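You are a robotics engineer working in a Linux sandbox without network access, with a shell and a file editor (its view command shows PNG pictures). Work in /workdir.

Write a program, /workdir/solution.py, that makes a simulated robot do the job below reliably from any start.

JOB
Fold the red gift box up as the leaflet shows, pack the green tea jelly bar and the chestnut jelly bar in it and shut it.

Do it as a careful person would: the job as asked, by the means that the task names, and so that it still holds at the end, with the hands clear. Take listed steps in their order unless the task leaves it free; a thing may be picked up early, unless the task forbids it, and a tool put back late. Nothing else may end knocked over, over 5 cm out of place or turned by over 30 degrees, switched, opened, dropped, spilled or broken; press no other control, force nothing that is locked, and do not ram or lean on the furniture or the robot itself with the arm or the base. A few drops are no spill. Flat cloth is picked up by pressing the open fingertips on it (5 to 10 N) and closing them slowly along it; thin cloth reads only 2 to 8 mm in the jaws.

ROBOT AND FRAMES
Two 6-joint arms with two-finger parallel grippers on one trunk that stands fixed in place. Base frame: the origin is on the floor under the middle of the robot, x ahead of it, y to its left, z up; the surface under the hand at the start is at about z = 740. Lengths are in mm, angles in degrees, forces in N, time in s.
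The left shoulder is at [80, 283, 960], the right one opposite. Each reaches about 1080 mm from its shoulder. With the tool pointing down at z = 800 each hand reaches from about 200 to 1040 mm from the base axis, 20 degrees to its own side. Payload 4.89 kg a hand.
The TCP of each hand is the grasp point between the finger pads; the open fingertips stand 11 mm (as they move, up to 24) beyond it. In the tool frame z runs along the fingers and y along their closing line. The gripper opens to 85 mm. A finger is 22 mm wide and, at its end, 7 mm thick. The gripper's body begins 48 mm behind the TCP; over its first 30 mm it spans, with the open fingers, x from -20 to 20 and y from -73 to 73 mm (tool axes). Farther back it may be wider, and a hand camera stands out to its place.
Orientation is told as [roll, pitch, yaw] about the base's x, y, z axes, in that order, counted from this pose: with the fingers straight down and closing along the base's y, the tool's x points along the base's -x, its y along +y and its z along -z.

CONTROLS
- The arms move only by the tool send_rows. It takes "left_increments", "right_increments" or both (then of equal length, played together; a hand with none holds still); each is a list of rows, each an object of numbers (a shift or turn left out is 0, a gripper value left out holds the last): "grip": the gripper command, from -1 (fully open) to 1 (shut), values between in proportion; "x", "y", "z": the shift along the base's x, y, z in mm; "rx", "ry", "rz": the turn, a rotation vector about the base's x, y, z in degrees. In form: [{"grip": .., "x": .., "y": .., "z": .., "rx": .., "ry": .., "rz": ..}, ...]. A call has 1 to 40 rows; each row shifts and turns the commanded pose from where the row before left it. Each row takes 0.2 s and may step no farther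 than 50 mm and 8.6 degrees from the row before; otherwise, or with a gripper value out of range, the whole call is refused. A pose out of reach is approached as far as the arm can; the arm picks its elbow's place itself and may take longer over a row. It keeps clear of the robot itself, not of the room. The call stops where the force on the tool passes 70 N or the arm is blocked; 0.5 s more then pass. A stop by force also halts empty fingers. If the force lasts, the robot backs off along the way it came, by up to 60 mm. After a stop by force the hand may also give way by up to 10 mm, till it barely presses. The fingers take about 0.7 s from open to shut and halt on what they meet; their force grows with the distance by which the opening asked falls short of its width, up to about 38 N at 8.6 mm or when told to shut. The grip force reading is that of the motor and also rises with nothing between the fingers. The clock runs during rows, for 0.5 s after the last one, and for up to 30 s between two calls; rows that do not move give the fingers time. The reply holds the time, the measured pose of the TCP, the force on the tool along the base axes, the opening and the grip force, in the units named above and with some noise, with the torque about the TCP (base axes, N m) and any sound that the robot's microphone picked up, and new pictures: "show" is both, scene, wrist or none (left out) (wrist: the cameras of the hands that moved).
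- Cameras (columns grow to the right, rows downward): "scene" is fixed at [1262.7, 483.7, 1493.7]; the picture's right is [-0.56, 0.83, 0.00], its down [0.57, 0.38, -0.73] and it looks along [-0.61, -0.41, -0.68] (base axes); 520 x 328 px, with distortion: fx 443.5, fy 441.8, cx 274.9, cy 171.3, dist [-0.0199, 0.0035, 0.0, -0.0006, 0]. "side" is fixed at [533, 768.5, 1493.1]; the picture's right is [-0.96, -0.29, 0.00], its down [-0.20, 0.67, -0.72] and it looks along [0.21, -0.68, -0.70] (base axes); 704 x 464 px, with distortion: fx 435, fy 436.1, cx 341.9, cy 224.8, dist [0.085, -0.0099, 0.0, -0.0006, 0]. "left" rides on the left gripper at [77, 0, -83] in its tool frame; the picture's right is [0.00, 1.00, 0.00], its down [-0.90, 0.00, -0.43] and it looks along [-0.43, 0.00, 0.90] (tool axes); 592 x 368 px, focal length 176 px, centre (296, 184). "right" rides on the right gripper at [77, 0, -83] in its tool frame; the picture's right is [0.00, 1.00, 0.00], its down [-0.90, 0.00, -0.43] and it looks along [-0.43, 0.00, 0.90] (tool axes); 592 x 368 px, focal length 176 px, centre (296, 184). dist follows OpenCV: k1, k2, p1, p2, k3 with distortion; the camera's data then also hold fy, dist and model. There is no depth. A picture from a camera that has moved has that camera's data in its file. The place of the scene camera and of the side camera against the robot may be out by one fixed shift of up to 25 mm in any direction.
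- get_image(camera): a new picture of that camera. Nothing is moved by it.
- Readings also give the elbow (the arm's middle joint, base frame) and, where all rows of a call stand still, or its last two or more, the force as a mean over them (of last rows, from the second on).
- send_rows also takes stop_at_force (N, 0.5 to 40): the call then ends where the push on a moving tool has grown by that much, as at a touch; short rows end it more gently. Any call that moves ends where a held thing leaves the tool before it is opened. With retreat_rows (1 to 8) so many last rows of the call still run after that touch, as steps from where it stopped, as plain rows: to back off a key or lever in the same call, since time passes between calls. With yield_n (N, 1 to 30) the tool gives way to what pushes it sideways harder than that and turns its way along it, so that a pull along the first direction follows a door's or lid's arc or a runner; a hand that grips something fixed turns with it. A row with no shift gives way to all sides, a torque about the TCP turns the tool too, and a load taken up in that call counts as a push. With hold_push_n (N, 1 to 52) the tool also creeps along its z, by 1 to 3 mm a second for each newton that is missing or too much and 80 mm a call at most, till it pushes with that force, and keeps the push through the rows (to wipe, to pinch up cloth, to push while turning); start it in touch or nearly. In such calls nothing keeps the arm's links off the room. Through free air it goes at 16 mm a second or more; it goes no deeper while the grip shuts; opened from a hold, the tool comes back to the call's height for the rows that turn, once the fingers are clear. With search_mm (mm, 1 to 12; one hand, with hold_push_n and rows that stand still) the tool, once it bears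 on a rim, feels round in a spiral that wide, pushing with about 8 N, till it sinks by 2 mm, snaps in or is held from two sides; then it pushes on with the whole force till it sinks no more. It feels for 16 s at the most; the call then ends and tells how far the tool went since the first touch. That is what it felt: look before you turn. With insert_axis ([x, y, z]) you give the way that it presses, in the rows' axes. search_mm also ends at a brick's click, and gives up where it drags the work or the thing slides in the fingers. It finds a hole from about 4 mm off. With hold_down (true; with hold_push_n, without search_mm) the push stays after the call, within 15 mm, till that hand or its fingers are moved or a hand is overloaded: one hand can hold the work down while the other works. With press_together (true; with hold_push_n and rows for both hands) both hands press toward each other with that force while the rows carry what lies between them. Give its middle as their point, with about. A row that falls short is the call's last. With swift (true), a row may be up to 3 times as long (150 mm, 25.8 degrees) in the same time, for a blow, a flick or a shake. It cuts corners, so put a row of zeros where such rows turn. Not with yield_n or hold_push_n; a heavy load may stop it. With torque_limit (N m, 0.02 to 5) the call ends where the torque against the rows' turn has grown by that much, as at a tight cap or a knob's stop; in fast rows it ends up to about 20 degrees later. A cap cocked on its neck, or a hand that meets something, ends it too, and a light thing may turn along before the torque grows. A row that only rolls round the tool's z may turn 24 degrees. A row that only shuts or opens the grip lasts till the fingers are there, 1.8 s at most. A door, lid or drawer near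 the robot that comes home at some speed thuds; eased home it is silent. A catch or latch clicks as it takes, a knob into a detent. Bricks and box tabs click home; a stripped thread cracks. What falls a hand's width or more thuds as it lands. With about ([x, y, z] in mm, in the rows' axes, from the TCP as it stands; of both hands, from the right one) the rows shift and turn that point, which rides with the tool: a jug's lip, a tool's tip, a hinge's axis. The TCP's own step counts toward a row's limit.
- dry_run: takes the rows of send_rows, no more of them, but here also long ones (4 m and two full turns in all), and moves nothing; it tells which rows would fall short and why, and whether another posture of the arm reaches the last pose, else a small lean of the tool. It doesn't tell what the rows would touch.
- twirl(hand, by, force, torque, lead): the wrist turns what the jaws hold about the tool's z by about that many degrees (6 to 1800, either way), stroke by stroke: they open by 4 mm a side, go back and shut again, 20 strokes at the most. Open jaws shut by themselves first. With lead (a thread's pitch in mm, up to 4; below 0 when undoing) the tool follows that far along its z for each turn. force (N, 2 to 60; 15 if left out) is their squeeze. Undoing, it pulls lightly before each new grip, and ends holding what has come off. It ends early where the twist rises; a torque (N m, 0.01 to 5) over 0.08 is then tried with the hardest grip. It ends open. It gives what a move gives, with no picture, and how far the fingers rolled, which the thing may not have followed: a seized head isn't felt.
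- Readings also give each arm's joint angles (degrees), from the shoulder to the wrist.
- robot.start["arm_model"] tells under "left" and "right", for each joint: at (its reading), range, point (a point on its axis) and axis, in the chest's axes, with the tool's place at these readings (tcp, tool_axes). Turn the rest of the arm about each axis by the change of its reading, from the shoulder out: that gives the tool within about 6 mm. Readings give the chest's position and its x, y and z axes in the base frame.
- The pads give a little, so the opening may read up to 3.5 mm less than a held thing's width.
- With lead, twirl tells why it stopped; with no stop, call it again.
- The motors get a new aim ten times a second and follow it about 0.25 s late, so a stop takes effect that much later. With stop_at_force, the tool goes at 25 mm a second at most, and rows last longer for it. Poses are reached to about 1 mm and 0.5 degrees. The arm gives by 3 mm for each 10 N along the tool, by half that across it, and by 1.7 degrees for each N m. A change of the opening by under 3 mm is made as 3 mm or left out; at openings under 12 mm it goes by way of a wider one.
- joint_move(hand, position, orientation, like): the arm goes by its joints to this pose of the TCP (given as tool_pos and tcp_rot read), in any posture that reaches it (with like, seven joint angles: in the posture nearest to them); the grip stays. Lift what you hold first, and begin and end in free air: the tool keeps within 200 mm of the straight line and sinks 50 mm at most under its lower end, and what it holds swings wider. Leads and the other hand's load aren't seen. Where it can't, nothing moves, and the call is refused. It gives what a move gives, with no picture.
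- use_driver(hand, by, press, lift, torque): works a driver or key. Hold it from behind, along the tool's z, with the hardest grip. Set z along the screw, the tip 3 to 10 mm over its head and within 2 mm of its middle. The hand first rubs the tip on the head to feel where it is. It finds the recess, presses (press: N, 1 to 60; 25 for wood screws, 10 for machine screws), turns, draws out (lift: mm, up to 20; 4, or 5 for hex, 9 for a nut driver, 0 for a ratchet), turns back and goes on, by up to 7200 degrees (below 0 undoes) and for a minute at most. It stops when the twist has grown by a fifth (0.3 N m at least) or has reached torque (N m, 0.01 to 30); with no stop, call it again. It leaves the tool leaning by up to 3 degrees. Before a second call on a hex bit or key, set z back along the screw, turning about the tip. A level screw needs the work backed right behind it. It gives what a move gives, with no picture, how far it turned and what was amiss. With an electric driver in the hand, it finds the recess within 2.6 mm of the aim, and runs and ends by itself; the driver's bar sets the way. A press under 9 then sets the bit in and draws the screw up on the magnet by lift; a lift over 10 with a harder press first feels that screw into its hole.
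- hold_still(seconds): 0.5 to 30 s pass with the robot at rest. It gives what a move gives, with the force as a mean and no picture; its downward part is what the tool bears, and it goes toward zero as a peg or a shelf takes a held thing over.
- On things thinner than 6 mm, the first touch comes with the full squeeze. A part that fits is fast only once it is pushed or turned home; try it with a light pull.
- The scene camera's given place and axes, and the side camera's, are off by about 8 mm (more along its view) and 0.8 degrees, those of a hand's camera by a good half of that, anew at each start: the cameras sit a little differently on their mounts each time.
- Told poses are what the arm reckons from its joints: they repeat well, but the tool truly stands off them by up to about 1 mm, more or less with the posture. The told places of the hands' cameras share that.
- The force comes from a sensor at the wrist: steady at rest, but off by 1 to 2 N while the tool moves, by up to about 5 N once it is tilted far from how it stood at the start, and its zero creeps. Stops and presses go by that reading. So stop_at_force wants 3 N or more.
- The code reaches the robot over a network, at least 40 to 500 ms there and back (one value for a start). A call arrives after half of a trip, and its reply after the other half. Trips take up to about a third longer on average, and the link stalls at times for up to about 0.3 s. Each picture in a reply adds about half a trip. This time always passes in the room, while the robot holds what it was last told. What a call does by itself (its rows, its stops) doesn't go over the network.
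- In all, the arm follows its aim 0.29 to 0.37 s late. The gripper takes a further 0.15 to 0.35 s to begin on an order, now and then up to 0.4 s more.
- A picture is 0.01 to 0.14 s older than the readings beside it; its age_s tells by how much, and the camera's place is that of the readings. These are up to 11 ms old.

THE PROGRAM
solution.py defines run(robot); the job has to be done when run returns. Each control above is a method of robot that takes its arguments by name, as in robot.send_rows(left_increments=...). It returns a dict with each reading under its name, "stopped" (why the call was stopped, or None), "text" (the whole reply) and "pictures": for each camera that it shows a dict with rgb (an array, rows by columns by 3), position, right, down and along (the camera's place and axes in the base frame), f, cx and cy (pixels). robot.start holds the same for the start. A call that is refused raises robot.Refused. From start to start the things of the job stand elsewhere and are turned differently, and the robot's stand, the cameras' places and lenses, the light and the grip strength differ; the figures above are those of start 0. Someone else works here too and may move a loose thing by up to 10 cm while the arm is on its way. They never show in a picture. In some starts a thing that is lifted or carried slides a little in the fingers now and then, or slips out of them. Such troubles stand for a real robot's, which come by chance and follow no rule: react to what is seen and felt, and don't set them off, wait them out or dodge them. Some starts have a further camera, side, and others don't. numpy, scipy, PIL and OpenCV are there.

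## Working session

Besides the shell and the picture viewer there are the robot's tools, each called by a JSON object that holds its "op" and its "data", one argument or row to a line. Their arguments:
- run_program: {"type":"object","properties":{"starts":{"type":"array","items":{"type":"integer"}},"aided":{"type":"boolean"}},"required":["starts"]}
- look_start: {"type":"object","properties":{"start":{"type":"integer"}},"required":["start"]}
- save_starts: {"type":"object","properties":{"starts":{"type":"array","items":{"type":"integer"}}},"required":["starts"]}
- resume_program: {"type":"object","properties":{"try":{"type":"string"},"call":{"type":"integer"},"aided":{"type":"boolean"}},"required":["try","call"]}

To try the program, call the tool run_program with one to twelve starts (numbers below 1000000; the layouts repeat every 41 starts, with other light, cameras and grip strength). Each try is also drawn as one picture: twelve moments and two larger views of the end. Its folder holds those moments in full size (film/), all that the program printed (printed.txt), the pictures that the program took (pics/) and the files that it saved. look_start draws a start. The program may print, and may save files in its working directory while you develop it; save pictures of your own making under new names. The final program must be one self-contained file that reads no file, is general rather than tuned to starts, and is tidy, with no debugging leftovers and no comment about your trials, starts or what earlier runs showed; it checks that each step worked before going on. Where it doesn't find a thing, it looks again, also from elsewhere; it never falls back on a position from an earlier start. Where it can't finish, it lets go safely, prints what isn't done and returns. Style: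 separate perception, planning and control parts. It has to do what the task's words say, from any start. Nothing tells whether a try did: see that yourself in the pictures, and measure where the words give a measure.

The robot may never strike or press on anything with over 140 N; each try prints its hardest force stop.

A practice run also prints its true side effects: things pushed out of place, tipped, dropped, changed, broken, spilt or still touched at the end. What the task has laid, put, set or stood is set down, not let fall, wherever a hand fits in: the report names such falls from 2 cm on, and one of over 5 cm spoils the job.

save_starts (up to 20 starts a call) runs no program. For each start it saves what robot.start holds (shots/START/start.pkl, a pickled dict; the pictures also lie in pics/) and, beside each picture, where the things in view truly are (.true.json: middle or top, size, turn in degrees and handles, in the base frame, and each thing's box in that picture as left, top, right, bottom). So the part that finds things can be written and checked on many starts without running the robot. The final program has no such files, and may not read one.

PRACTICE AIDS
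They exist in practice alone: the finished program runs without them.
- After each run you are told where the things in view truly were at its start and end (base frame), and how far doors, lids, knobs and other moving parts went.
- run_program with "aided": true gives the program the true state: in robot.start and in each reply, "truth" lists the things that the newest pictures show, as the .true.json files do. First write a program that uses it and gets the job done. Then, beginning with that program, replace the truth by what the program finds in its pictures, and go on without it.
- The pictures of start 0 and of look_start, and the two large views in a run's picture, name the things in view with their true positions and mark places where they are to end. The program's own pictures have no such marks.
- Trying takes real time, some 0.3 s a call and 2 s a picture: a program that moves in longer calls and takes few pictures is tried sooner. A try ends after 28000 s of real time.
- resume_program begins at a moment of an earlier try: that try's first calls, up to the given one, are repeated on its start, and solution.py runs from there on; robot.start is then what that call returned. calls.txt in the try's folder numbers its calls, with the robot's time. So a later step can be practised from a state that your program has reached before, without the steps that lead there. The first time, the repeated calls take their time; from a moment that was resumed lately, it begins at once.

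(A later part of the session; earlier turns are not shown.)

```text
truly, at the end (base frame, mm): red gift box middle [572.0, -3.0, 741.0], turned -92.0 degrees; green tea jelly bar middle [575.0, 31.0, 753.0], turned 88.0 degrees; red gift box inside top [573.0, -3.0, 742.0], turned -92.0 degrees; chestnut jelly bar middle [575.0, -39.0, 753.0], turned -92.0 degrees; red gift box left lid wing middle [578.0, 85.0, 773.0], turned to 88.0 degrees (shut 90.0, open 0.0); red gift box right lid wing middle [570.0, -91.0, 773.0], turned to 88.0 degrees (shut 90.0, open 0.0); red gift box left side middle [576.0, 89.0, 767.0], turned to 89.3 degrees (shut 90.0, open 0.0); red gift box right side middle [568.0, -94.0, 767.0], turned to 89.3 degrees (shut 90.0, open 0.0); red gift box right back ear middle [632.0, -69.0, 767.0], turned to 89.5 degrees (shut 90.0, open 0.0); red gift box left back ear middle [637.0, 58.0, 767.0], turned to 89.5 degrees (shut 90.0, open 0.0); red gift box lid middle [577.0, -3.0, 793.0], turned to 92.6 degrees (shut 90.0, open 0.0); red gift box left front ear middle [512.0, 62.0, 767.0], turned to 89.6 degrees (shut 90.0, open 0.0); red gift box right front ear middle [507.0, -62.0, 767.0], turned to 89.6 degrees (shut 90.0, open 0.0); red gift box wall top middle [509.0, 0.0, 793.0], turned to 86.1 degrees (shut 90.0, open 0.0); red gift box back wall middle [637.0, -5.0, 767.0], turned to 87.7 degrees (shut 90.0, open 0.0); red gift box lid flap middle [516.0, 0.0, 770.0], turned to 87.3 degrees (shut 90.0, open 0.0)
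truly, parts that move: red gift box inner wall turns from 90 (shut) to 0 (open) degrees: -0 at the start, -0 to 125.3 on the way, 93.1 at the end; red gift box wall top turns from 90 (shut) to 0 (open) degrees: -0 at the start, -0 to 87.9 on the way, 86.1 at the end; red gift box front wall turns from 90 (shut) to 0 (open) degrees: -0 at the start, -0.1 to 90.5 on the way, 89.5 at the end; red gift box left front ear turns from 90 (shut) to 0 (open) degrees: -0 at the start, -33 to 139.8 on the way, 89.6 at the end; red gift box right front ear turns from 90 (shut) to 0 (open) degrees: -0 at the start, -33.1 to 140.3 on the way, 89.6 at the end; red gift box left lid wing turns from 90 (shut) to 0 (open) degrees: 0 at the start, 0 to 88 on the way, 88 at the end; red gift box left side turns from 90 (shut) to 0 (open) degrees: -0 at the start, -0 to 89.8 on the way, 89.3 at the end; red gift box lid flap turns from 90 (shut) to 0 (open) degrees: -0 at the start, -0 to 107.2 on the way, 87.3 at the end
The box is folded, both bars are in it and the lid is shut.

start 3016: the program ran to its end; ended at 562 s after 298 calls; force stops 0; side effects: none; picture: runs/089_start3016/film.png
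truly, at the start (base frame, mm): red gift box middle [588.0, -44.0, 741.0], turned 21.0 degrees; green tea jelly bar middle [537.0, 356.0, 751.0], turned 33.0 degrees; red gift box inside top [588.0, -43.0, 742.0], turned 21.0 degrees; chestnut jelly bar middle [690.0, -316.0, 751.0], turned -154.0 degrees; red gift box left front ear middle [511.0, -171.0, 741.0], turned to -0.0 degrees (shut 90.0, open 0.0); red gift box wall top middle [630.0, -156.0, 741.0], turned to -0.0 degrees (shut 90.0, open 0.0); red gift box inner wall middle [640.0, -182.0, 741.0], turned to -0.0 degrees (shut 90.0, open 0.0); red gift box front wall middle [620.0, -129.0, 741.0], turned to -0.0 degrees (shut 90.0, open 0.0); red gift box left side middle [478.0, -86.0, 741.0], turned to -0.0 degrees (shut 90.0, open 0.0); red gift box right lid wing middle [625.0, 163.0, 741.0], turned to 0.0 degrees (shut 90.0, open 0.0); red gift box left back ear middle [447.0, -1.0, 741.0], turned to 0.0 degrees (shut 90.0, open 0.0); red gift box right front ear middle [730.0, -89.0, 741.0], turned to -0.0 degrees (shut 90.0, open 0.0); red gift box right back ear middle [666.0, 81.0, 741.0], turned to 0.0 degrees (shut 90.0, open 0.0); red gift box back wall middle [556.0, 41.0, 741.0], turned to -0.0 degrees (shut 90.0, open 0.0); red gift box lid flap middle [496.0, 200.0, 741.0], turned to -0.0 degrees (shut 90.0, open 0.0); red gift box lid middle [525.0, 122.0, 741.0], turned to 0.0 degrees (shut 90.0, open 0.0)
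truly, at the end (base frame, mm): red gift box middle [492.0, -5.0, 741.0], turned -91.0 degrees; green tea jelly bar middle [495.0, 32.0, 753.0], turned 90.0 degrees; red gift box inside top [493.0, -5.0, 742.0], turned -91.0 degrees; chestnut jelly bar middle [495.0, -40.0, 753.0], turned 89.0 degrees; red gift box right lid wing middle [493.0, -93.0, 773.0], turned to 88.0 degrees (shut 90.0, open 0.0); red gift box left lid wing middle [496.0, 83.0, 773.0], turned to 88.0 degrees (shut 90.0, open 0.0); red gift box right side middle [491.0, -96.0, 767.0], turned to 89.2 degrees (shut 90.0, open 0.0); red gift box right back ear middle [554.0, -69.0, 767.0], turned to 89.5 degrees (shut 90.0, open 0.0); red gift box left side middle [494.0, 86.0, 767.0], turned to 89.2 degrees (shut 90.0, open 0.0); red gift box left back ear middle [556.0, 58.0, 767.0], turned to 89.5 degrees (shut 90.0, open 0.0); red gift box lid middle [498.0, -5.0, 793.0], turned to 92.4 degrees (shut 90.0, open 0.0); red gift box right front ear middle [429.0, -66.0, 767.0], turned to 89.6 degrees (shut 90.0, open 0.0); red gift box back wall middle [558.0, -6.0, 767.0], turned to 87.7 degrees (shut 90.0, open 0.0); red gift box left front ear middle [431.0, 58.0, 767.0], turned to 89.6 degrees (shut 90.0, open 0.0); red gift box wall top middle [430.0, -4.0, 793.0], turned to 88.0 degrees (shut 90.0, open 0.0); red gift box lid flap middle [436.0, -4.0, 771.0], turned to 87.5 degrees (shut 90.0, open 0.0)
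truly, parts that move: red gift box left front ear turns from 90 (shut) to 0 (open) degrees: -0 at the start, -33.3 to 142.4 on the way, 89.6 at the end; red gift box wall top turns from 90 (shut) to 0 (open) degrees: -0 at the start, -0.5 to 89.7 on the way, 88 at the end; red gift box inner wall turns from 90 (shut) to 0 (open) degrees: -0 at the start, -0.7 to 122.1 on the way, 91.2 at the end; red gift box front wall turns from 90 (shut) to 0 (open) degrees: -0 at the start, -0.1 to 90.5 on the way, 89.5 at the end; red gift box left side turns from 90 (shut) to 0 (open) degrees: -0 at the start, -0 to 91.5 on the way, 89.2 at the end; red gift box right lid wing turns from 90 (shut) to 0 (open) degrees: 0 at the start, 0 to 90.4 on the way, 88 at the end; red gift box left back ear turns from 90 (shut) to 0 (open) degrees: 0 at the start, -36.6 to 90.1 on the way, 89.5 at the end; red gift box right front ear turns from 90 (shut) to 0 (open) degrees: -0 at the start, -33.2 to 141.3 on the way, 89.6 at the end
The box is folded, both bars are in it and the lid is shut.

start 3017: the program ran to its end; ended at 641 s after 340 calls; force stops 0; side effects: none; picture: runs/089_start3017/film.png
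truly, at the start (base frame, mm): red gift box middle [822.0, 107.0, 741.0], turned 146.0 degrees; green tea jelly bar middle [810.0, 412.0, 751.0], turned -32.0 degrees; red gift box inside top [821.0, 106.0, 742.0], turned 146.0 degrees; chestnut jelly bar middle [808.0, -269.0, 751.0], turned 24.0 degrees; red gift box lid flap middle [676.0, -109.0, 741.0], turned to -0.0 degrees (shut 90.0, open 0.0); red gift box left lid wing middle [809.0, -103.0, 741.0], turned to 0.0 degrees (shut 90.0, open 0.0); red gift box right front ear middle [777.0, 248.0, 741.0], turned to -0.0 degrees (shut 90.0, open 0.0); red gift box lid middle [722.0, -40.0, 741.0], turned to 0.0 degrees (shut 90.0, open 0.0); red gift box right side middle [725.0, 173.0, 741.0], turned to -0.0 degrees (shut 90.0, open 0.0); red gift box right lid wing middle [632.0, 17.0, 741.0], turned to 0.0 degrees (shut 90.0, open 0.0); red gift box left back ear middle [868.0, -33.0, 741.0], turned to 0.0 degrees (shut 90.0, open 0.0); red gift box right back ear middle [675.0, 98.0, 741.0], turned to 0.0 degrees (shut 90.0, open 0.0); red gift box back wall middle [771.0, 32.0, 741.0], turned to -0.0 degrees (shut 90.0, open 0.0); red gift box wall top middle [889.0, 206.0, 741.0], turned to -0.0 degrees (shut 90.0, open 0.0); red gift box front wall middle [873.0, 182.0, 741.0], turned to -0.0 degrees (shut 90.0, open 0.0); red gift box inner wall middle [904.0, 229.0, 741.0], turned to -0.0 degrees (shut 90.0, open 0.0)
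truly, at the end (base frame, mm): red gift box middle [544.0, 0.0, 741.0], turned -92.0 degrees; green tea jelly bar middle [547.0, 35.0, 753.0], turned 88.0 degrees; red gift box inside top [546.0, 0.0, 742.0], turned -92.0 degrees; chestnut jelly bar middle [545.0, -35.0, 753.0], turned -93.0 degrees; red gift box left back ear middle [609.0, 61.0, 767.0], turned to 89.5 degrees (shut 90.0, open 0.0); red gift box right back ear middle [604.0, -66.0, 767.0], turned to 89.5 degrees (shut 90.0, open 0.0); red gift box left lid wing middle [550.0, 88.0, 773.0], turned to 88.0 degrees (shut 90.0, open 0.0); red gift box right lid wing middle [543.0, -88.0, 773.0], turned to 88.0 degrees (shut 90.0, open 0.0); red gift box left side middle [548.0, 91.0, 767.0], turned to 89.2 degrees (shut 90.0, open 0.0)
truly, parts that move: red gift box lid flap turns from 90 (shut) to 0 (open) degrees: -0 at the start, -0 to 107.2 on the way, 87.5 at the end; red gift box left lid wing turns from 90 (shut) to 0 (open) degrees: 0 at the start, 0 to 88 on the way, 88 at the end; red gift box right front ear turns from 90 (shut) to 0 (open) degrees: -0 at the start, -26.8 to 140.9 on the way, 89.6 at the end; red gift box lid turns from 90 (shut) to 0 (open) degrees: 0 at the start, -1.4 to 92.4 on the way, 92.4 at the end; red gift box right side turns from 90 (shut) to 0 (open) degrees: -0 at the start, -0 to 89.3 on the way, 89.2 at the end; red gift box right lid wing turns from 90 (shut) to 0 (open) degrees: 0 at the start, 0 to 89.7 on the way, 88 at the end; red gift box left back ear turns from 90 (shut) to 0 (open) degrees: 0 at the start, -31.7 to 90.1 on the way, 89.5 at the end; red gift box right back ear turns from 90 (shut) to 0 (open) degrees: 0 at the start, -26.7 to 90.1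 on the way, 89.5 at the end
Backing off: the edge did not come up
The box is folded, both bars are in it and the lid is shut.

start 3018: the program ran to its end; ended at 853 s after 448 calls; force stops 0; side effects: none; picture: runs/089_start3018/film.png
truly, at the start (base frame, mm): red gift box middle [749.0, -32.0, 741.0], turned 96.0 degrees; green tea jelly bar middle [897.0, 218.0, 751.0], turned 148.0 degrees; red gift box inside top [747.0, -32.0, 742.0], turned 96.0 degrees; chestnut jelly bar middle [660.0, -280.0, 751.0], turned 87.0 degrees; red gift box right back ear middle [647.0, 74.0, 741.0], turned to 0.0 degrees (shut 90.0, open 0.0); red gift box right side middle [736.0, 84.0, 741.0], turned to -0.0 degrees (shut 90.0, open 0.0); red gift box right lid wing middle [557.0, 55.0, 741.0], turned to 0.0 degrees (shut 90.0, open 0.0); red gift box left lid wing middle [580.0, -158.0, 741.0], turned to 0.0 degrees (shut 90.0, open 0.0); red gift box left back ear middle [671.0, -158.0, 741.0], turned to 0.0 degrees (shut 90.0, open 0.0); red gift box right front ear middle [827.0, 93.0, 741.0], turned to -0.0 degrees (shut 90.0, open 0.0); red gift box left side middle [761.0, -149.0, 741.0], turned to -0.0 degrees (shut 90.0, open 0.0); red gift box back wall middle [658.0, -42.0, 741.0], turned to -0.0 degrees (shut 90.0, open 0.0); red gift box lid middle [572.0, -51.0, 741.0], turned to -0.0 degrees (shut 90.0, open 0.0); red gift box front wall middle [839.0, -23.0, 741.0], turned to -0.0 degrees (shut 90.0, open 0.0); red gift box lid flap middle [489.0, -60.0, 741.0], turned to -0.0 degrees (shut 90.0, open 0.0); red gift box left front ear middle [852.0, -139.0, 741.0], turned to -0.0 degrees (shut 90.0, open 0.0)
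truly, at the end (base frame, mm): red gift box middle [559.0, -33.0, 741.0], turned -96.0 degrees; green tea jelly bar middle [563.0, -1.0, 753.0], turned -97.0 degrees; red gift box inside top [560.0, -33.0, 742.0], turned -96.0 degrees; chestnut jelly bar middle [557.0, -70.0, 753.0], turned 83.0 degrees; red gift box right back ear middle [614.0, -103.0, 767.0], turned to 89.6 degrees (shut 90.0, open 0.0); red gift box back wall middle [624.0, -41.0, 767.0], turned to 87.7 degrees (shut 90.0, open 0.0); red gift box right lid wing middle [551.0, -121.0, 773.0], turned to 88.0 degrees (shut 90.0, open 0.0); red gift box left back ear middle [628.0, 23.0, 767.0], turned to 89.6 degrees (shut 90.0, open 0.0); red gift box right side middle [549.0, -124.0, 767.0], turned to 89.3 degrees (shut 90.0, open 0.0); red gift box lid middle [565.0, -34.0, 792.0], turned to 92.7 degrees (shut 90.0, open 0.0); red gift box left lid wing middle [571.0, 54.0, 773.0], turned to 88.0 degrees (shut 90.0, open 0.0); red gift box left side middle [569.0, 57.0, 767.0], turned to 89.3 degrees (shut 90.0, open 0.0)
truly, parts that move: red gift box right back ear turns from 90 (shut) to 0 (open) degrees: 0 at the start, -32.5 to 90.1 on the way, 89.6 at the end; red gift box right side turns from 90 (shut) to 0 (open) degrees: -0 at the start, -0 to 89.3 on the way, 89.3 at the end; red gift box right lid wing turns from 90 (shut) to 0 (open) degrees: 0 at the start, 0 to 89.7 on the way, 88 at the end; red gift box left lid wing turns from 90 (shut) to 0 (open) degrees: 0 at the start, 0 to 88 on the way, 88 at the end; red gift box left back ear turns from 90 (shut) to 0 (open) degrees: 0 at the start, -34.6 to 90.1 on the way, 89.6 at the end; red gift box right front ear turns from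 90 (shut) to 0 (open) degrees: -0 at the start, -32 to 140.4 on the way, 89.6 at the end; red gift box left side turns from 90 (shut) to 0 (open) degrees: -0 at the start, -0 to 91.5 on the way, 89.3 at the end; red gift box back wall turns from 90 (shut) to 0 (open) degrees: -0 at the start, -0.4 to 90.5 on the way, 87.7 at the end
The box is folded, both bars are in it and the lid is shut.

start 3019: the program ran to its end; ended at 557 s after 288 calls; force stops 0; side effects: none; picture: runs/089_start3019/film.png
truly, at the start (base frame, mm): red gift box middle [664.0, 10.0, 741.0], turned -165.0 degrees; green tea jelly bar middle [809.0, 260.0, 751.0], turned -60.0 degrees; red gift box inside top [664.0, 8.0, 742.0], turned -165.0 degrees; chestnut jelly bar middle [850.0, -279.0, 751.0], turned -167.0 degrees; red gift box lid flap middle [730.0, -242.0, 741.0], turned to -0.0 degrees (shut 90.0, open 0.0); red gift box lid middle [709.0, -162.0, 741.0], turned to 0.0 degrees (shut 90.0, open 0.0); red gift box right lid wing middle [607.0, -193.0, 741.0], turned to 0.0 degrees (shut 90.0, open 0.0); red gift box left lid wing middle [814.0, -138.0, 741.0], turned to 0.0 degrees (shut 90.0, open 0.0); red gift box back wall middle [687.0, -78.0, 741.0], turned to -0.0 degrees (shut 90.0, open 0.0); red gift box right back ear middle [574.0, -107.0, 741.0], turned to 0.0 degrees (shut 90.0, open 0.0); red gift box left back ear middle [800.0, -48.0, 741.0], turned to 0.0 degrees (shut 90.0, open 0.0); red gift box inner wall middle [626.0, 152.0, 741.0], turned to -0.0 degrees (shut 90.0, open 0.0); red gift box right side middle [551.0, -20.0, 741.0], turned to -0.0 degrees (shut 90.0, open 0.0); red gift box wall top middle [634.0, 125.0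, 741.0], turned to -0.0 degrees (shut 90.0, open 0.0); red gift box right front ear middle [528.0, 68.0, 741.0], turned to -0.0 degrees (shut 90.0, open 0.0); green plug middle [780.0, -586.0, 747.0], turned -90.0 degrees
truly, at the end (base frame, mm): red gift box middle [565.0, -3.0, 741.0], turned -95.0 degrees; green tea jelly bar middle [572.0, 32.0, 753.0], turned -95.0 degrees; red gift box inside top [566.0, -3.0, 742.0], turned -95.0 degrees; chestnut jelly bar middle [564.0, -37.0, 753.0], turned 86.0 degrees; red gift box left lid wing middle [574.0, 85.0, 773.0], turned to 88.0 degrees (shut 90.0, open 0.0); red gift box right lid wing middle [560.0, -91.0, 773.0], turned to 88.0 degrees (shut 90.0, open 0.0); red gift box left side middle [572.0, 88.0, 767.0], turned to 89.3 degrees (shut 90.0, open 0.0); red gift box right side middle [558.0, -94.0, 767.0], turned to 89.3 degrees (shut 90.0, open 0.0); red gift box right back ear middle [622.0, -72.0, 767.0], turned to 89.6 degrees (shut 90.0, open 0.0); red gift box left back ear middle [632.0, 55.0, 767.0], turned to 89.6 degrees (shut 90.0, open 0.0); red gift box lid middle [570.0, -4.0, 792.0], turned to 92.7 degrees (shut 90.0, open 0.0); red gift box left front ear middle [508.0, 64.0, 767.0], turned to 89.6 degrees (shut 90.0, open 0.0); red gift box right front ear middle [498.0, -60.0, 767.0], turned to 89.6 degrees (shut 90.0, open 0.0); red gift box wall top middle [502.0, 2.0, 793.0], turned to 86.4 degrees (shut 90.0, open 0.0); red gift box back wall middle [630.0, -8.0, 767.0], turned to 87.7 degrees (shut 90.0, open 0.0); red gift box lid flap middle [509.0, 1.0, 770.0], turned to 87.1 degrees (shut 90.0, open 0.0)
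truly, parts that move: red gift box lid flap turns from 90 (shut) to 0 (open) degrees: -0 at the start, -0 to 109.4 on the way, 87.1 at the end; red gift box lid turns from 90 (shut) to 0 (open) degrees: 0 at the start, -1.3 to 92.7 on the way, 92.7 at the end; red gift box right lid wing turns from 90 (shut) to 0 (open) degrees: 0 at the start, 0 to 90.1 on the way, 88 at the end; red gift box left lid wing turns from 90 (shut) to 0 (open) degrees: 0 at the start, 0 to 88 on the way, 88 at the end; red gift box back wall turns from 90 (shut) to 0 (open) degrees: -0 at the start, -0.2 to 90.5 on the way, 87.7 at the end; red gift box right back ear turns from 90 (shut) to 0 (open) degrees: 0 at the start, -36.2 to 90.1 on the way, 89.6 at the end; red gift box left back ear turns from 90 (shut) to 0 (open) degrees: 0 at the start, -34.6 to 90.1 on the way, 89.6 at the end; red gift box inner wall turns from 90 (shut) to 0 (open) degrees: -0 at the start, -0 to 124.1 on the way, 92.8 at the end
The box is folded, both bars are in it and the lid is shut.
```

View /workdir/runs/089_start3014/film.png

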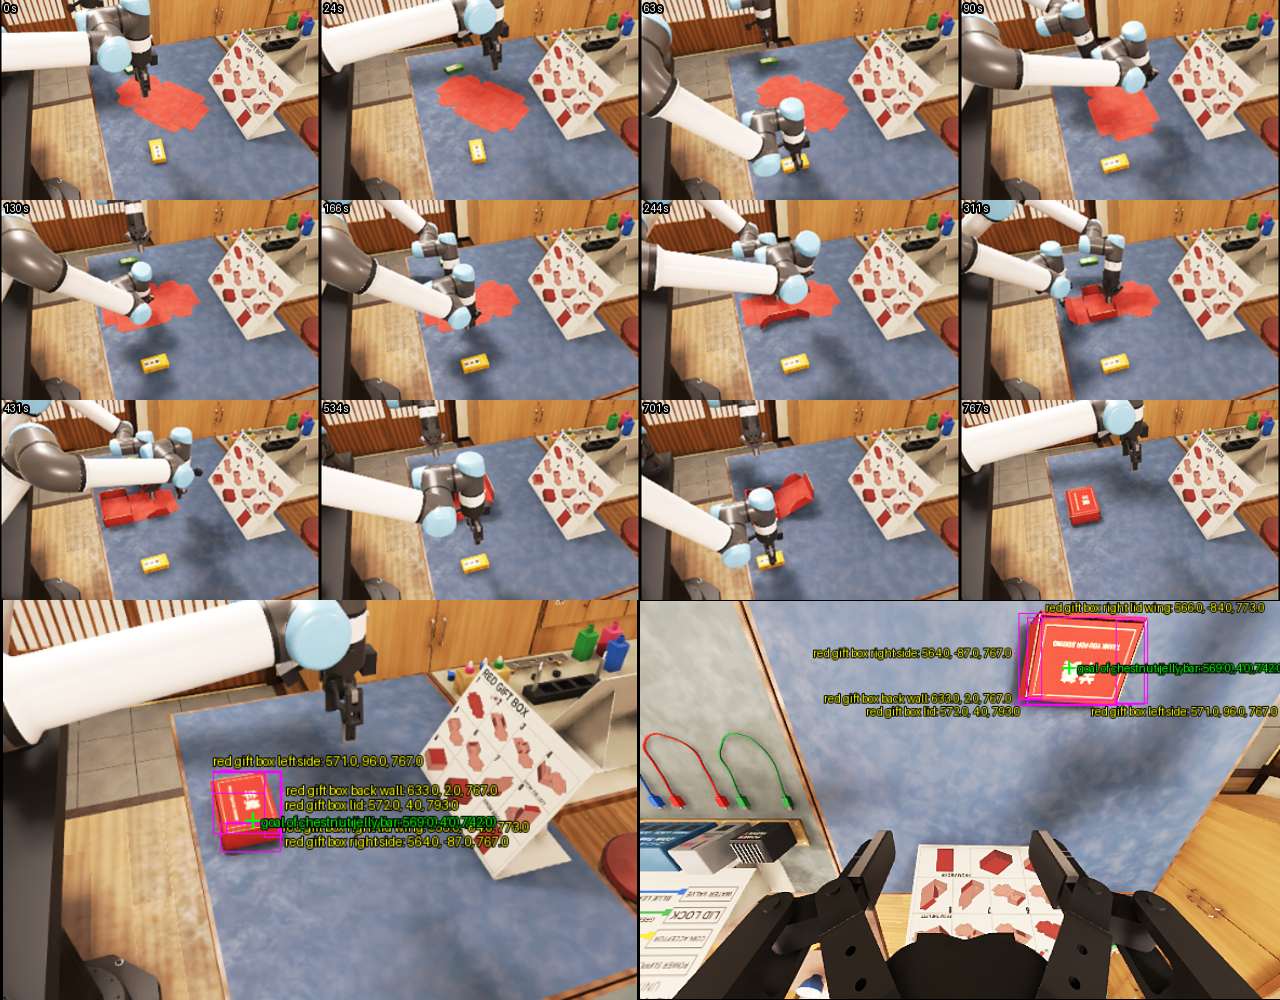

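View /workdir/runs/089_start3018/film.png

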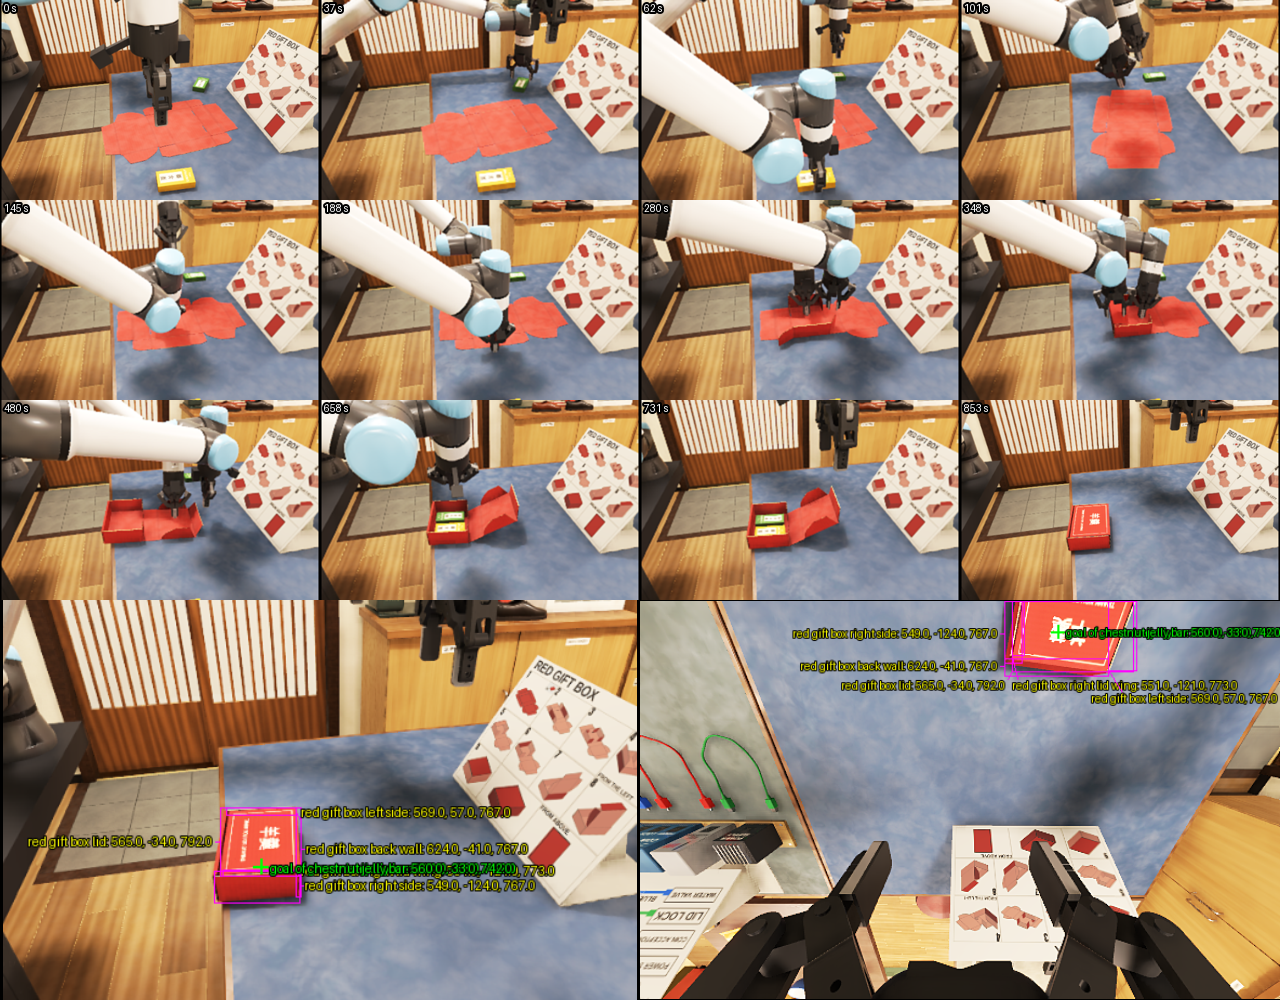

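```bash
cd /workdir; cat dev/grid.py; for s in 3010 3013 3014 3018; do echo $s; ls runs/089_start$s/pics | tr '\n' ' '; echo; done
```

```text
import sys
from PIL import Image, ImageDraw
run=sys.argv[1]; names=sys.argv[2:]
import glob
ims=[]
for n in names:
    f=glob.glob(f'runs/{run}/pics/{int(n):03d}_*.png')[0]
    im=Image.open(f).convert('RGB').crop((120,10,480,300)); ImageDraw.Draw(im).text((3,3),f.split('/')[-1],fill=(255,255,0)); ims.append(im)
W=4; H=(len(ims)+W-1)//W
o=Image.new('RGB',(W*360,H*290))
for i,im in enumerate(ims): o.paste(im,(i%W*360,i//W*290))
o.save('/tmp/a.png')
3010
000_left.json 000_left.png 000_right.json 000_right.png 000_scene.json 000_scene.png 000_side.json 000_side.png 003_left.json 003_left.png 004_right.json 004_right.png 007_left.json 007_left.png 008_right.json 008_right.png 011_left.json 011_left.png 012_right.json 012_right.png 020_left.json 020_left.png 021_right.json 021_right.png 025_left.json 025_left.png 027_left.json 027_left.png 040_left.json 040_left.png 042_right.json 042_right.png 045_left.json 045_left.png 046_right.json 046_right.png 056_left.json 056_left.png 057_right.json 057_right.png 060_left.json 060_left.png 061_right.json 061_right.png 070_left.json 070_left.png 072_right.json 072_right.png 075_left.json 075_left.png 076_right.json 076_right.png 085_left.json 085_left.png 086_right.json 086_right.png 090_left.json 090_left.png 096_left.json 096_left.png 107_left.json 107_left.png 108_right.json 108_right.png 112_right.json 112_right.png 118_right.json 118_right.png 148_left.json 148_left.png 149_right.json 149_right.png 152_right.json 152_right.png 158_right.json 158_right.png 163_left.json 163_left.png 165_right.json 165_right.png 168_left.json 168_left.png 173_left.json 173_left.png 184_left.json 184_left.png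 185_right.json 185_right.png 188_right.json 188_right.png 194_right.json 194_right.png 204_left.json 204_left.png 205_right.json 205_right.png 208_right.json 208_right.png 213_right.json 213_right.png 237_left.json 237_left.png 238_right.json 238_right.png 241_left.json 241_left.png 249_left.json 249_left.png 259_left.json 259_left.png 260_right.json 260_right.png 263_right.json 263_right.png 268_right.json 268_right.png 279_left.json 279_left.png 280_right.json 280_right.png 283_right.json 283_right.png 291_right.json 291_right.png 303_left.json 303_left.png 304_right.json 304_right.png 307_right.json 307_right.png 312_right.json 312_right.png 322_left.json 322_left.png 323_right.json 323_right.png 325_left.json 325_left.png 326_right.json 326_right.png 328_left.json 328_left.png 329_right.json 329_right.png 332_left.json 332_left.png 334_left.json 334_left.png 345_left.json 345_left.png 346_right.json 346_right.png 349_left.json 349_left.png 351_left.json 351_left.png 352_right.json 352_right.png 356_right.json 356_right.png 358_right.json 358_right.png 368_left.json 368_left.png 369_right.json 369_right.png 373_right.json 373_right.png 375_left.json 375_left.png 376_right.json 376_right.png 390_left.json 390_left.png 391_right.json 391_right.png 393_left.json 393_left.png 394_right.json 394_right.png 
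3013
000_left.json 000_left.png 000_right.json 000_right.png 000_scene.json 000_scene.png 000_side.json 000_side.png 003_left.json 003_left.png 004_right.json 004_right.png 007_left.json 007_left.png 008_right.json 008_right.png 011_left.json 011_left.png 012_right.json 012_right.png 020_left.json 020_left.png 021_right.json 021_right.png 025_left.json 025_left.png 027_left.json 027_left.png 042_right.json 042_right.png 044_right.json 044_right.png 058_left.json 058_left.png 059_right.json 059_right.png 062_left.json 062_left.png 063_right.json 063_right.png 072_left.json 072_left.png 073_right.json 073_right.png 076_left.json 076_left.png 077_right.json 077_right.png 086_left.json 086_left.png 087_right.json 087_right.png 089_left.json 089_left.png 090_right.json 090_right.png 099_left.json 099_left.png 100_right.json 100_right.png 104_left.json 104_left.png 110_left.json 110_left.png 121_left.json 121_left.png 122_right.json 122_right.png 126_right.json 126_right.png 131_right.json 131_right.png 142_left.json 142_left.png 143_right.json 143_right.png 146_left.json 146_left.png 152_left.json 152_left.png 163_left.json 163_left.png 164_right.json 164_right.png 167_right.json 167_right.png 173_right.json 173_right.png 183_left.json 183_left.png 184_right.json 184_right.png 187_right.json 187_right.png 193_right.json 193_right.png 217_left.json 217_left.png 218_right.json 218_right.png 222_left.json 222_left.png 229_left.json 229_left.png 240_left.json 240_left.png 241_right.json 241_right.png 244_right.json 244_right.png 250_right.json 250_right.png 260_left.json 260_left.png 261_right.json 261_right.png 264_right.json 264_right.png 269_right.json 269_right.png 281_left.json 281_left.png 282_right.json 282_right.png 285_right.json 285_right.png 293_right.json 293_right.png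 303_left.json 303_left.png 304_right.json 304_right.png 306_left.json 306_left.png 307_right.json 307_right.png 309_left.json 309_left.png 310_right.json 310_right.png 313_left.json 313_left.png 315_left.json 315_left.png 326_left.json 326_left.png 327_right.json 327_right.png 330_left.json 330_left.png 332_left.json 332_left.png 333_right.json 333_right.png 336_right.json 336_right.png 339_right.json 339_right.png 349_left.json 349_left.png 350_right.json 350_right.png 354_right.json 354_right.png 356_left.json 356_left.png 357_right.json 357_right.png 371_left.json 371_left.png 372_right.json 372_right.png 374_left.json 374_left.png 375_right.json 375_right.png 
3014
000_left.json 000_left.png 000_right.json 000_right.png 000_scene.json 000_scene.png 000_side.json 000_side.png 003_left.json 003_left.png 004_right.json 004_right.png 007_left.json 007_left.png 008_right.json 008_right.png 011_left.json 011_left.png 012_right.json 012_right.png 020_left.json 020_left.png 021_right.json 021_right.png 024_left.json 024_left.png 027_left.json 027_left.png 041_right.json 041_right.png 043_right.json 043_right.png 056_left.json 056_left.png 057_right.json 057_right.png 059_left.json 059_left.png 060_right.json 060_right.png 069_left.json 069_left.png 070_right.json 070_right.png 073_left.json 073_left.png 074_right.json 074_right.png 083_left.json 083_left.png 084_right.json 084_right.png 087_left.json 087_left.png 088_right.json 088_right.png 096_left.json 096_left.png 097_right.json 097_right.png 101_left.json 101_left.png 107_left.json 107_left.png 118_left.json 118_left.png 119_right.json 119_right.png 123_right.json 123_right.png 128_right.json 128_right.png 139_left.json 139_left.png 140_right.json 140_right.png 143_left.json 143_left.png 149_left.json 149_left.png 160_left.json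 160_left.png 161_right.json 161_right.png 164_right.json 164_right.png 170_right.json 170_right.png 180_left.json 180_left.png 181_right.json 181_right.png 184_right.json 184_right.png 192_right.json 192_right.png 215_left.json 215_left.png 216_right.json 216_right.png 219_left.json 219_left.png 226_left.json 226_left.png 237_left.json 237_left.png 238_right.json 238_right.png 242_right.json 242_right.png 249_right.json 249_right.png 259_left.json 259_left.png 260_right.json 260_right.png 263_right.json 263_right.png 268_right.json 268_right.png 280_left.json 280_left.png 281_right.json 281_right.png 285_right.json 285_right.png 290_right.json 290_right.png 300_left.json 300_left.png 301_right.json 301_right.png 303_left.json 303_left.png 304_right.json 304_right.png 306_left.json 306_left.png 307_right.json 307_right.png 310_left.json 310_left.png 312_left.json 312_left.png 323_left.json 323_left.png 324_right.json 324_right.png 327_left.json 327_left.png 329_left.json 329_left.png 330_right.json 330_right.png 334_right.json 334_right.png 336_right.json 336_right.png 339_right.json 339_right.png 342_right.json 342_right.png 345_left.json 345_left.png 346_right.json 346_right.png 349_right.json 349_right.png 351_left.json 351_left.png 352_right.json 352_right.png 354_left.json 354_left.png 355_right.json 355_right.png 359_right.json 359_right.png 362_left.json 362_left.png 363_right.json 363_right.png 366_right.json 366_right.png 368_left.json 368_left.png 369_right.json 369_right.png 372_right.json 372_right.png 375_left.json 375_left.png 376_right.json 376_right.png 380_right.json 380_right.png 382_left.json 382_left.png 383_right.json 383_right.png 385_left.json 385_left.png 386_right.json 386_right.png 388_left.json 388_left.png 389_right.json 389_right.png 391_left.json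 391_left.png 392_right.json 392_right.png 403_left.json 403_left.png 404_right.json 404_right.png 407_right.json 407_right.png 409_left.json 409_left.png 410_right.json 410_right.png 412_left.json 412_left.png 413_right.json 413_right.png 416_right.json 416_right.png 419_left.json 419_left.png 420_right.json 420_right.png 423_right.json 423_right.png 426_left.json 426_left.png 427_right.json 427_right.png 429_left.json 429_left.png 430_right.json 430_right.png 433_right.json 433_right.png 436_left.json 436_left.png 437_right.json 437_right.png 440_right.json 440_right.png 442_left.json 442_left.png 443_right.json 443_right.png 445_left.json 445_left.png 446_right.json 446_right.png 449_right.json 449_right.png 451_right.json 451_right.png 462_left.json 462_left.png 463_right.json 463_right.png 466_right.json 466_right.png 468_left.json 468_left.png 469_right.json 469_right.png 483_left.json 483_left.png 484_right.json 484_right.png 486_left.json 486_left.png 487_right.json 487_right.png 
3018
000_left.json 000_left.png 000_right.json 000_right.png 000_scene.json 000_scene.png 000_side.json 000_side.png 003_left.json 003_left.png 004_right.json 004_right.png 007_left.json 007_left.png 008_right.json 008_right.png 011_left.json 011_left.png 012_right.json 012_right.png 020_left.json 020_left.png 021_right.json 021_right.png 025_left.json 025_left.png 027_left.json 027_left.png 042_right.json 042_right.png 044_right.json 044_right.png 057_left.json 057_left.png 058_right.json 058_right.png 061_left.json 061_left.png 062_right.json 062_right.png 071_left.json 071_left.png 072_right.json 072_right.png 075_left.json 075_left.png 076_right.json 076_right.png 085_left.json 085_left.png 086_right.json 086_right.png 088_left.json 088_left.png 089_right.json 089_right.png 098_left.json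 098_left.png 099_right.json 099_right.png 103_left.json 103_left.png 111_left.json 111_left.png 122_left.json 122_left.png 123_right.json 123_right.png 126_right.json 126_right.png 132_right.json 132_right.png 144_left.json 144_left.png 145_right.json 145_right.png 148_left.json 148_left.png 154_left.json 154_left.png 165_left.json 165_left.png 166_right.json 166_right.png 169_right.json 169_right.png 174_right.json 174_right.png 185_left.json 185_left.png 186_right.json 186_right.png 189_right.json 189_right.png 194_right.json 194_right.png 218_left.json 218_left.png 219_right.json 219_right.png 222_left.json 222_left.png 230_left.json 230_left.png 240_left.json 240_left.png 241_right.json 241_right.png 244_right.json 244_right.png 251_right.json 251_right.png 261_left.json 261_left.png 262_right.json 262_right.png 266_right.json 266_right.png 271_right.json 271_right.png 283_left.json 283_left.png 284_right.json 284_right.png 287_right.json 287_right.png 292_right.json 292_right.png 302_left.json 302_left.png 303_right.json 303_right.png 305_left.json 305_left.png 306_right.json 306_right.png 308_left.json 308_left.png 309_right.json 309_right.png 313_left.json 313_left.png 315_left.json 315_left.png 325_left.json 325_left.png 327_right.json 327_right.png 330_left.json 330_left.png 332_left.json 332_left.png 333_right.json 333_right.png 336_right.json 336_right.png 338_right.json 338_right.png 349_left.json 349_left.png 350_right.json 350_right.png 353_right.json 353_right.png 355_left.json 355_left.png 356_right.json 356_right.png 358_left.json 358_left.png 359_right.json 359_right.png 361_left.json 361_left.png 362_right.json 362_right.png 373_left.json 373_left.png 374_right.json 374_right.png 377_right.json 377_right.png 379_left.json 379_left.png 380_right.json 380_right.png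 382_left.json 382_left.png 383_right.json 383_right.png 386_left.json 386_left.png 387_right.json 387_right.png 397_left.json 397_left.png 398_right.json 398_right.png 401_right.json 401_right.png 403_left.json 403_left.png 404_right.json 404_right.png 406_left.json 406_left.png 407_right.json 407_right.png 410_left.json 410_left.png 411_right.json 411_right.png 421_left.json 421_left.png 422_right.json 422_right.png 425_right.json 425_right.png 427_left.json 427_left.png 428_right.json 428_right.png 431_left.json 431_left.png 432_right.json 432_right.png 434_left.json 434_left.png 435_right.json 435_right.png 445_left.json 445_left.png 446_right.json 446_right.png 449_right.json 449_right.png 451_left.json 451_left.png 452_right.json 452_right.png 455_left.json 455_left.png 456_right.json 456_right.png 458_left.json 458_left.png 459_right.json 459_right.png 469_left.json 469_left.png 470_right.json 470_right.png 473_right.json 473_right.png 475_left.json 475_left.png 476_right.json 476_right.png 478_left.json 478_left.png 479_right.json 479_right.png 482_left.json 482_left.png 483_right.json 483_right.png 496_left.json 496_left.png 497_right.json 497_right.png 499_left.json 499_left.png 500_right.json 500_right.png 
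```

```bash
cd /workdir; python3 dev/grid.py 089_start3014 41 43 334 336 339 342 359 372 416 433 449 451; cp /tmp/a.png /tmp/b.png; python3 dev/grid.py 089_start3018 332 353 377 386 387 401 410 425 434 449 458 473; cp /tmp/a.png /tmp/c.png; python3 - <<'EOF'
from PIL import Image
o=Image.new('RGB',(2*592,368))
o.paste(Image.open('/workdir/runs/089_start3010/pics/373_right.png'),(0,0)); o.paste(Image.open('/workdir/runs/089_start3013/pics/354_right.png'),(592,0)); o.save('/tmp/d.png')
EOF
```

```text
(no output)
```

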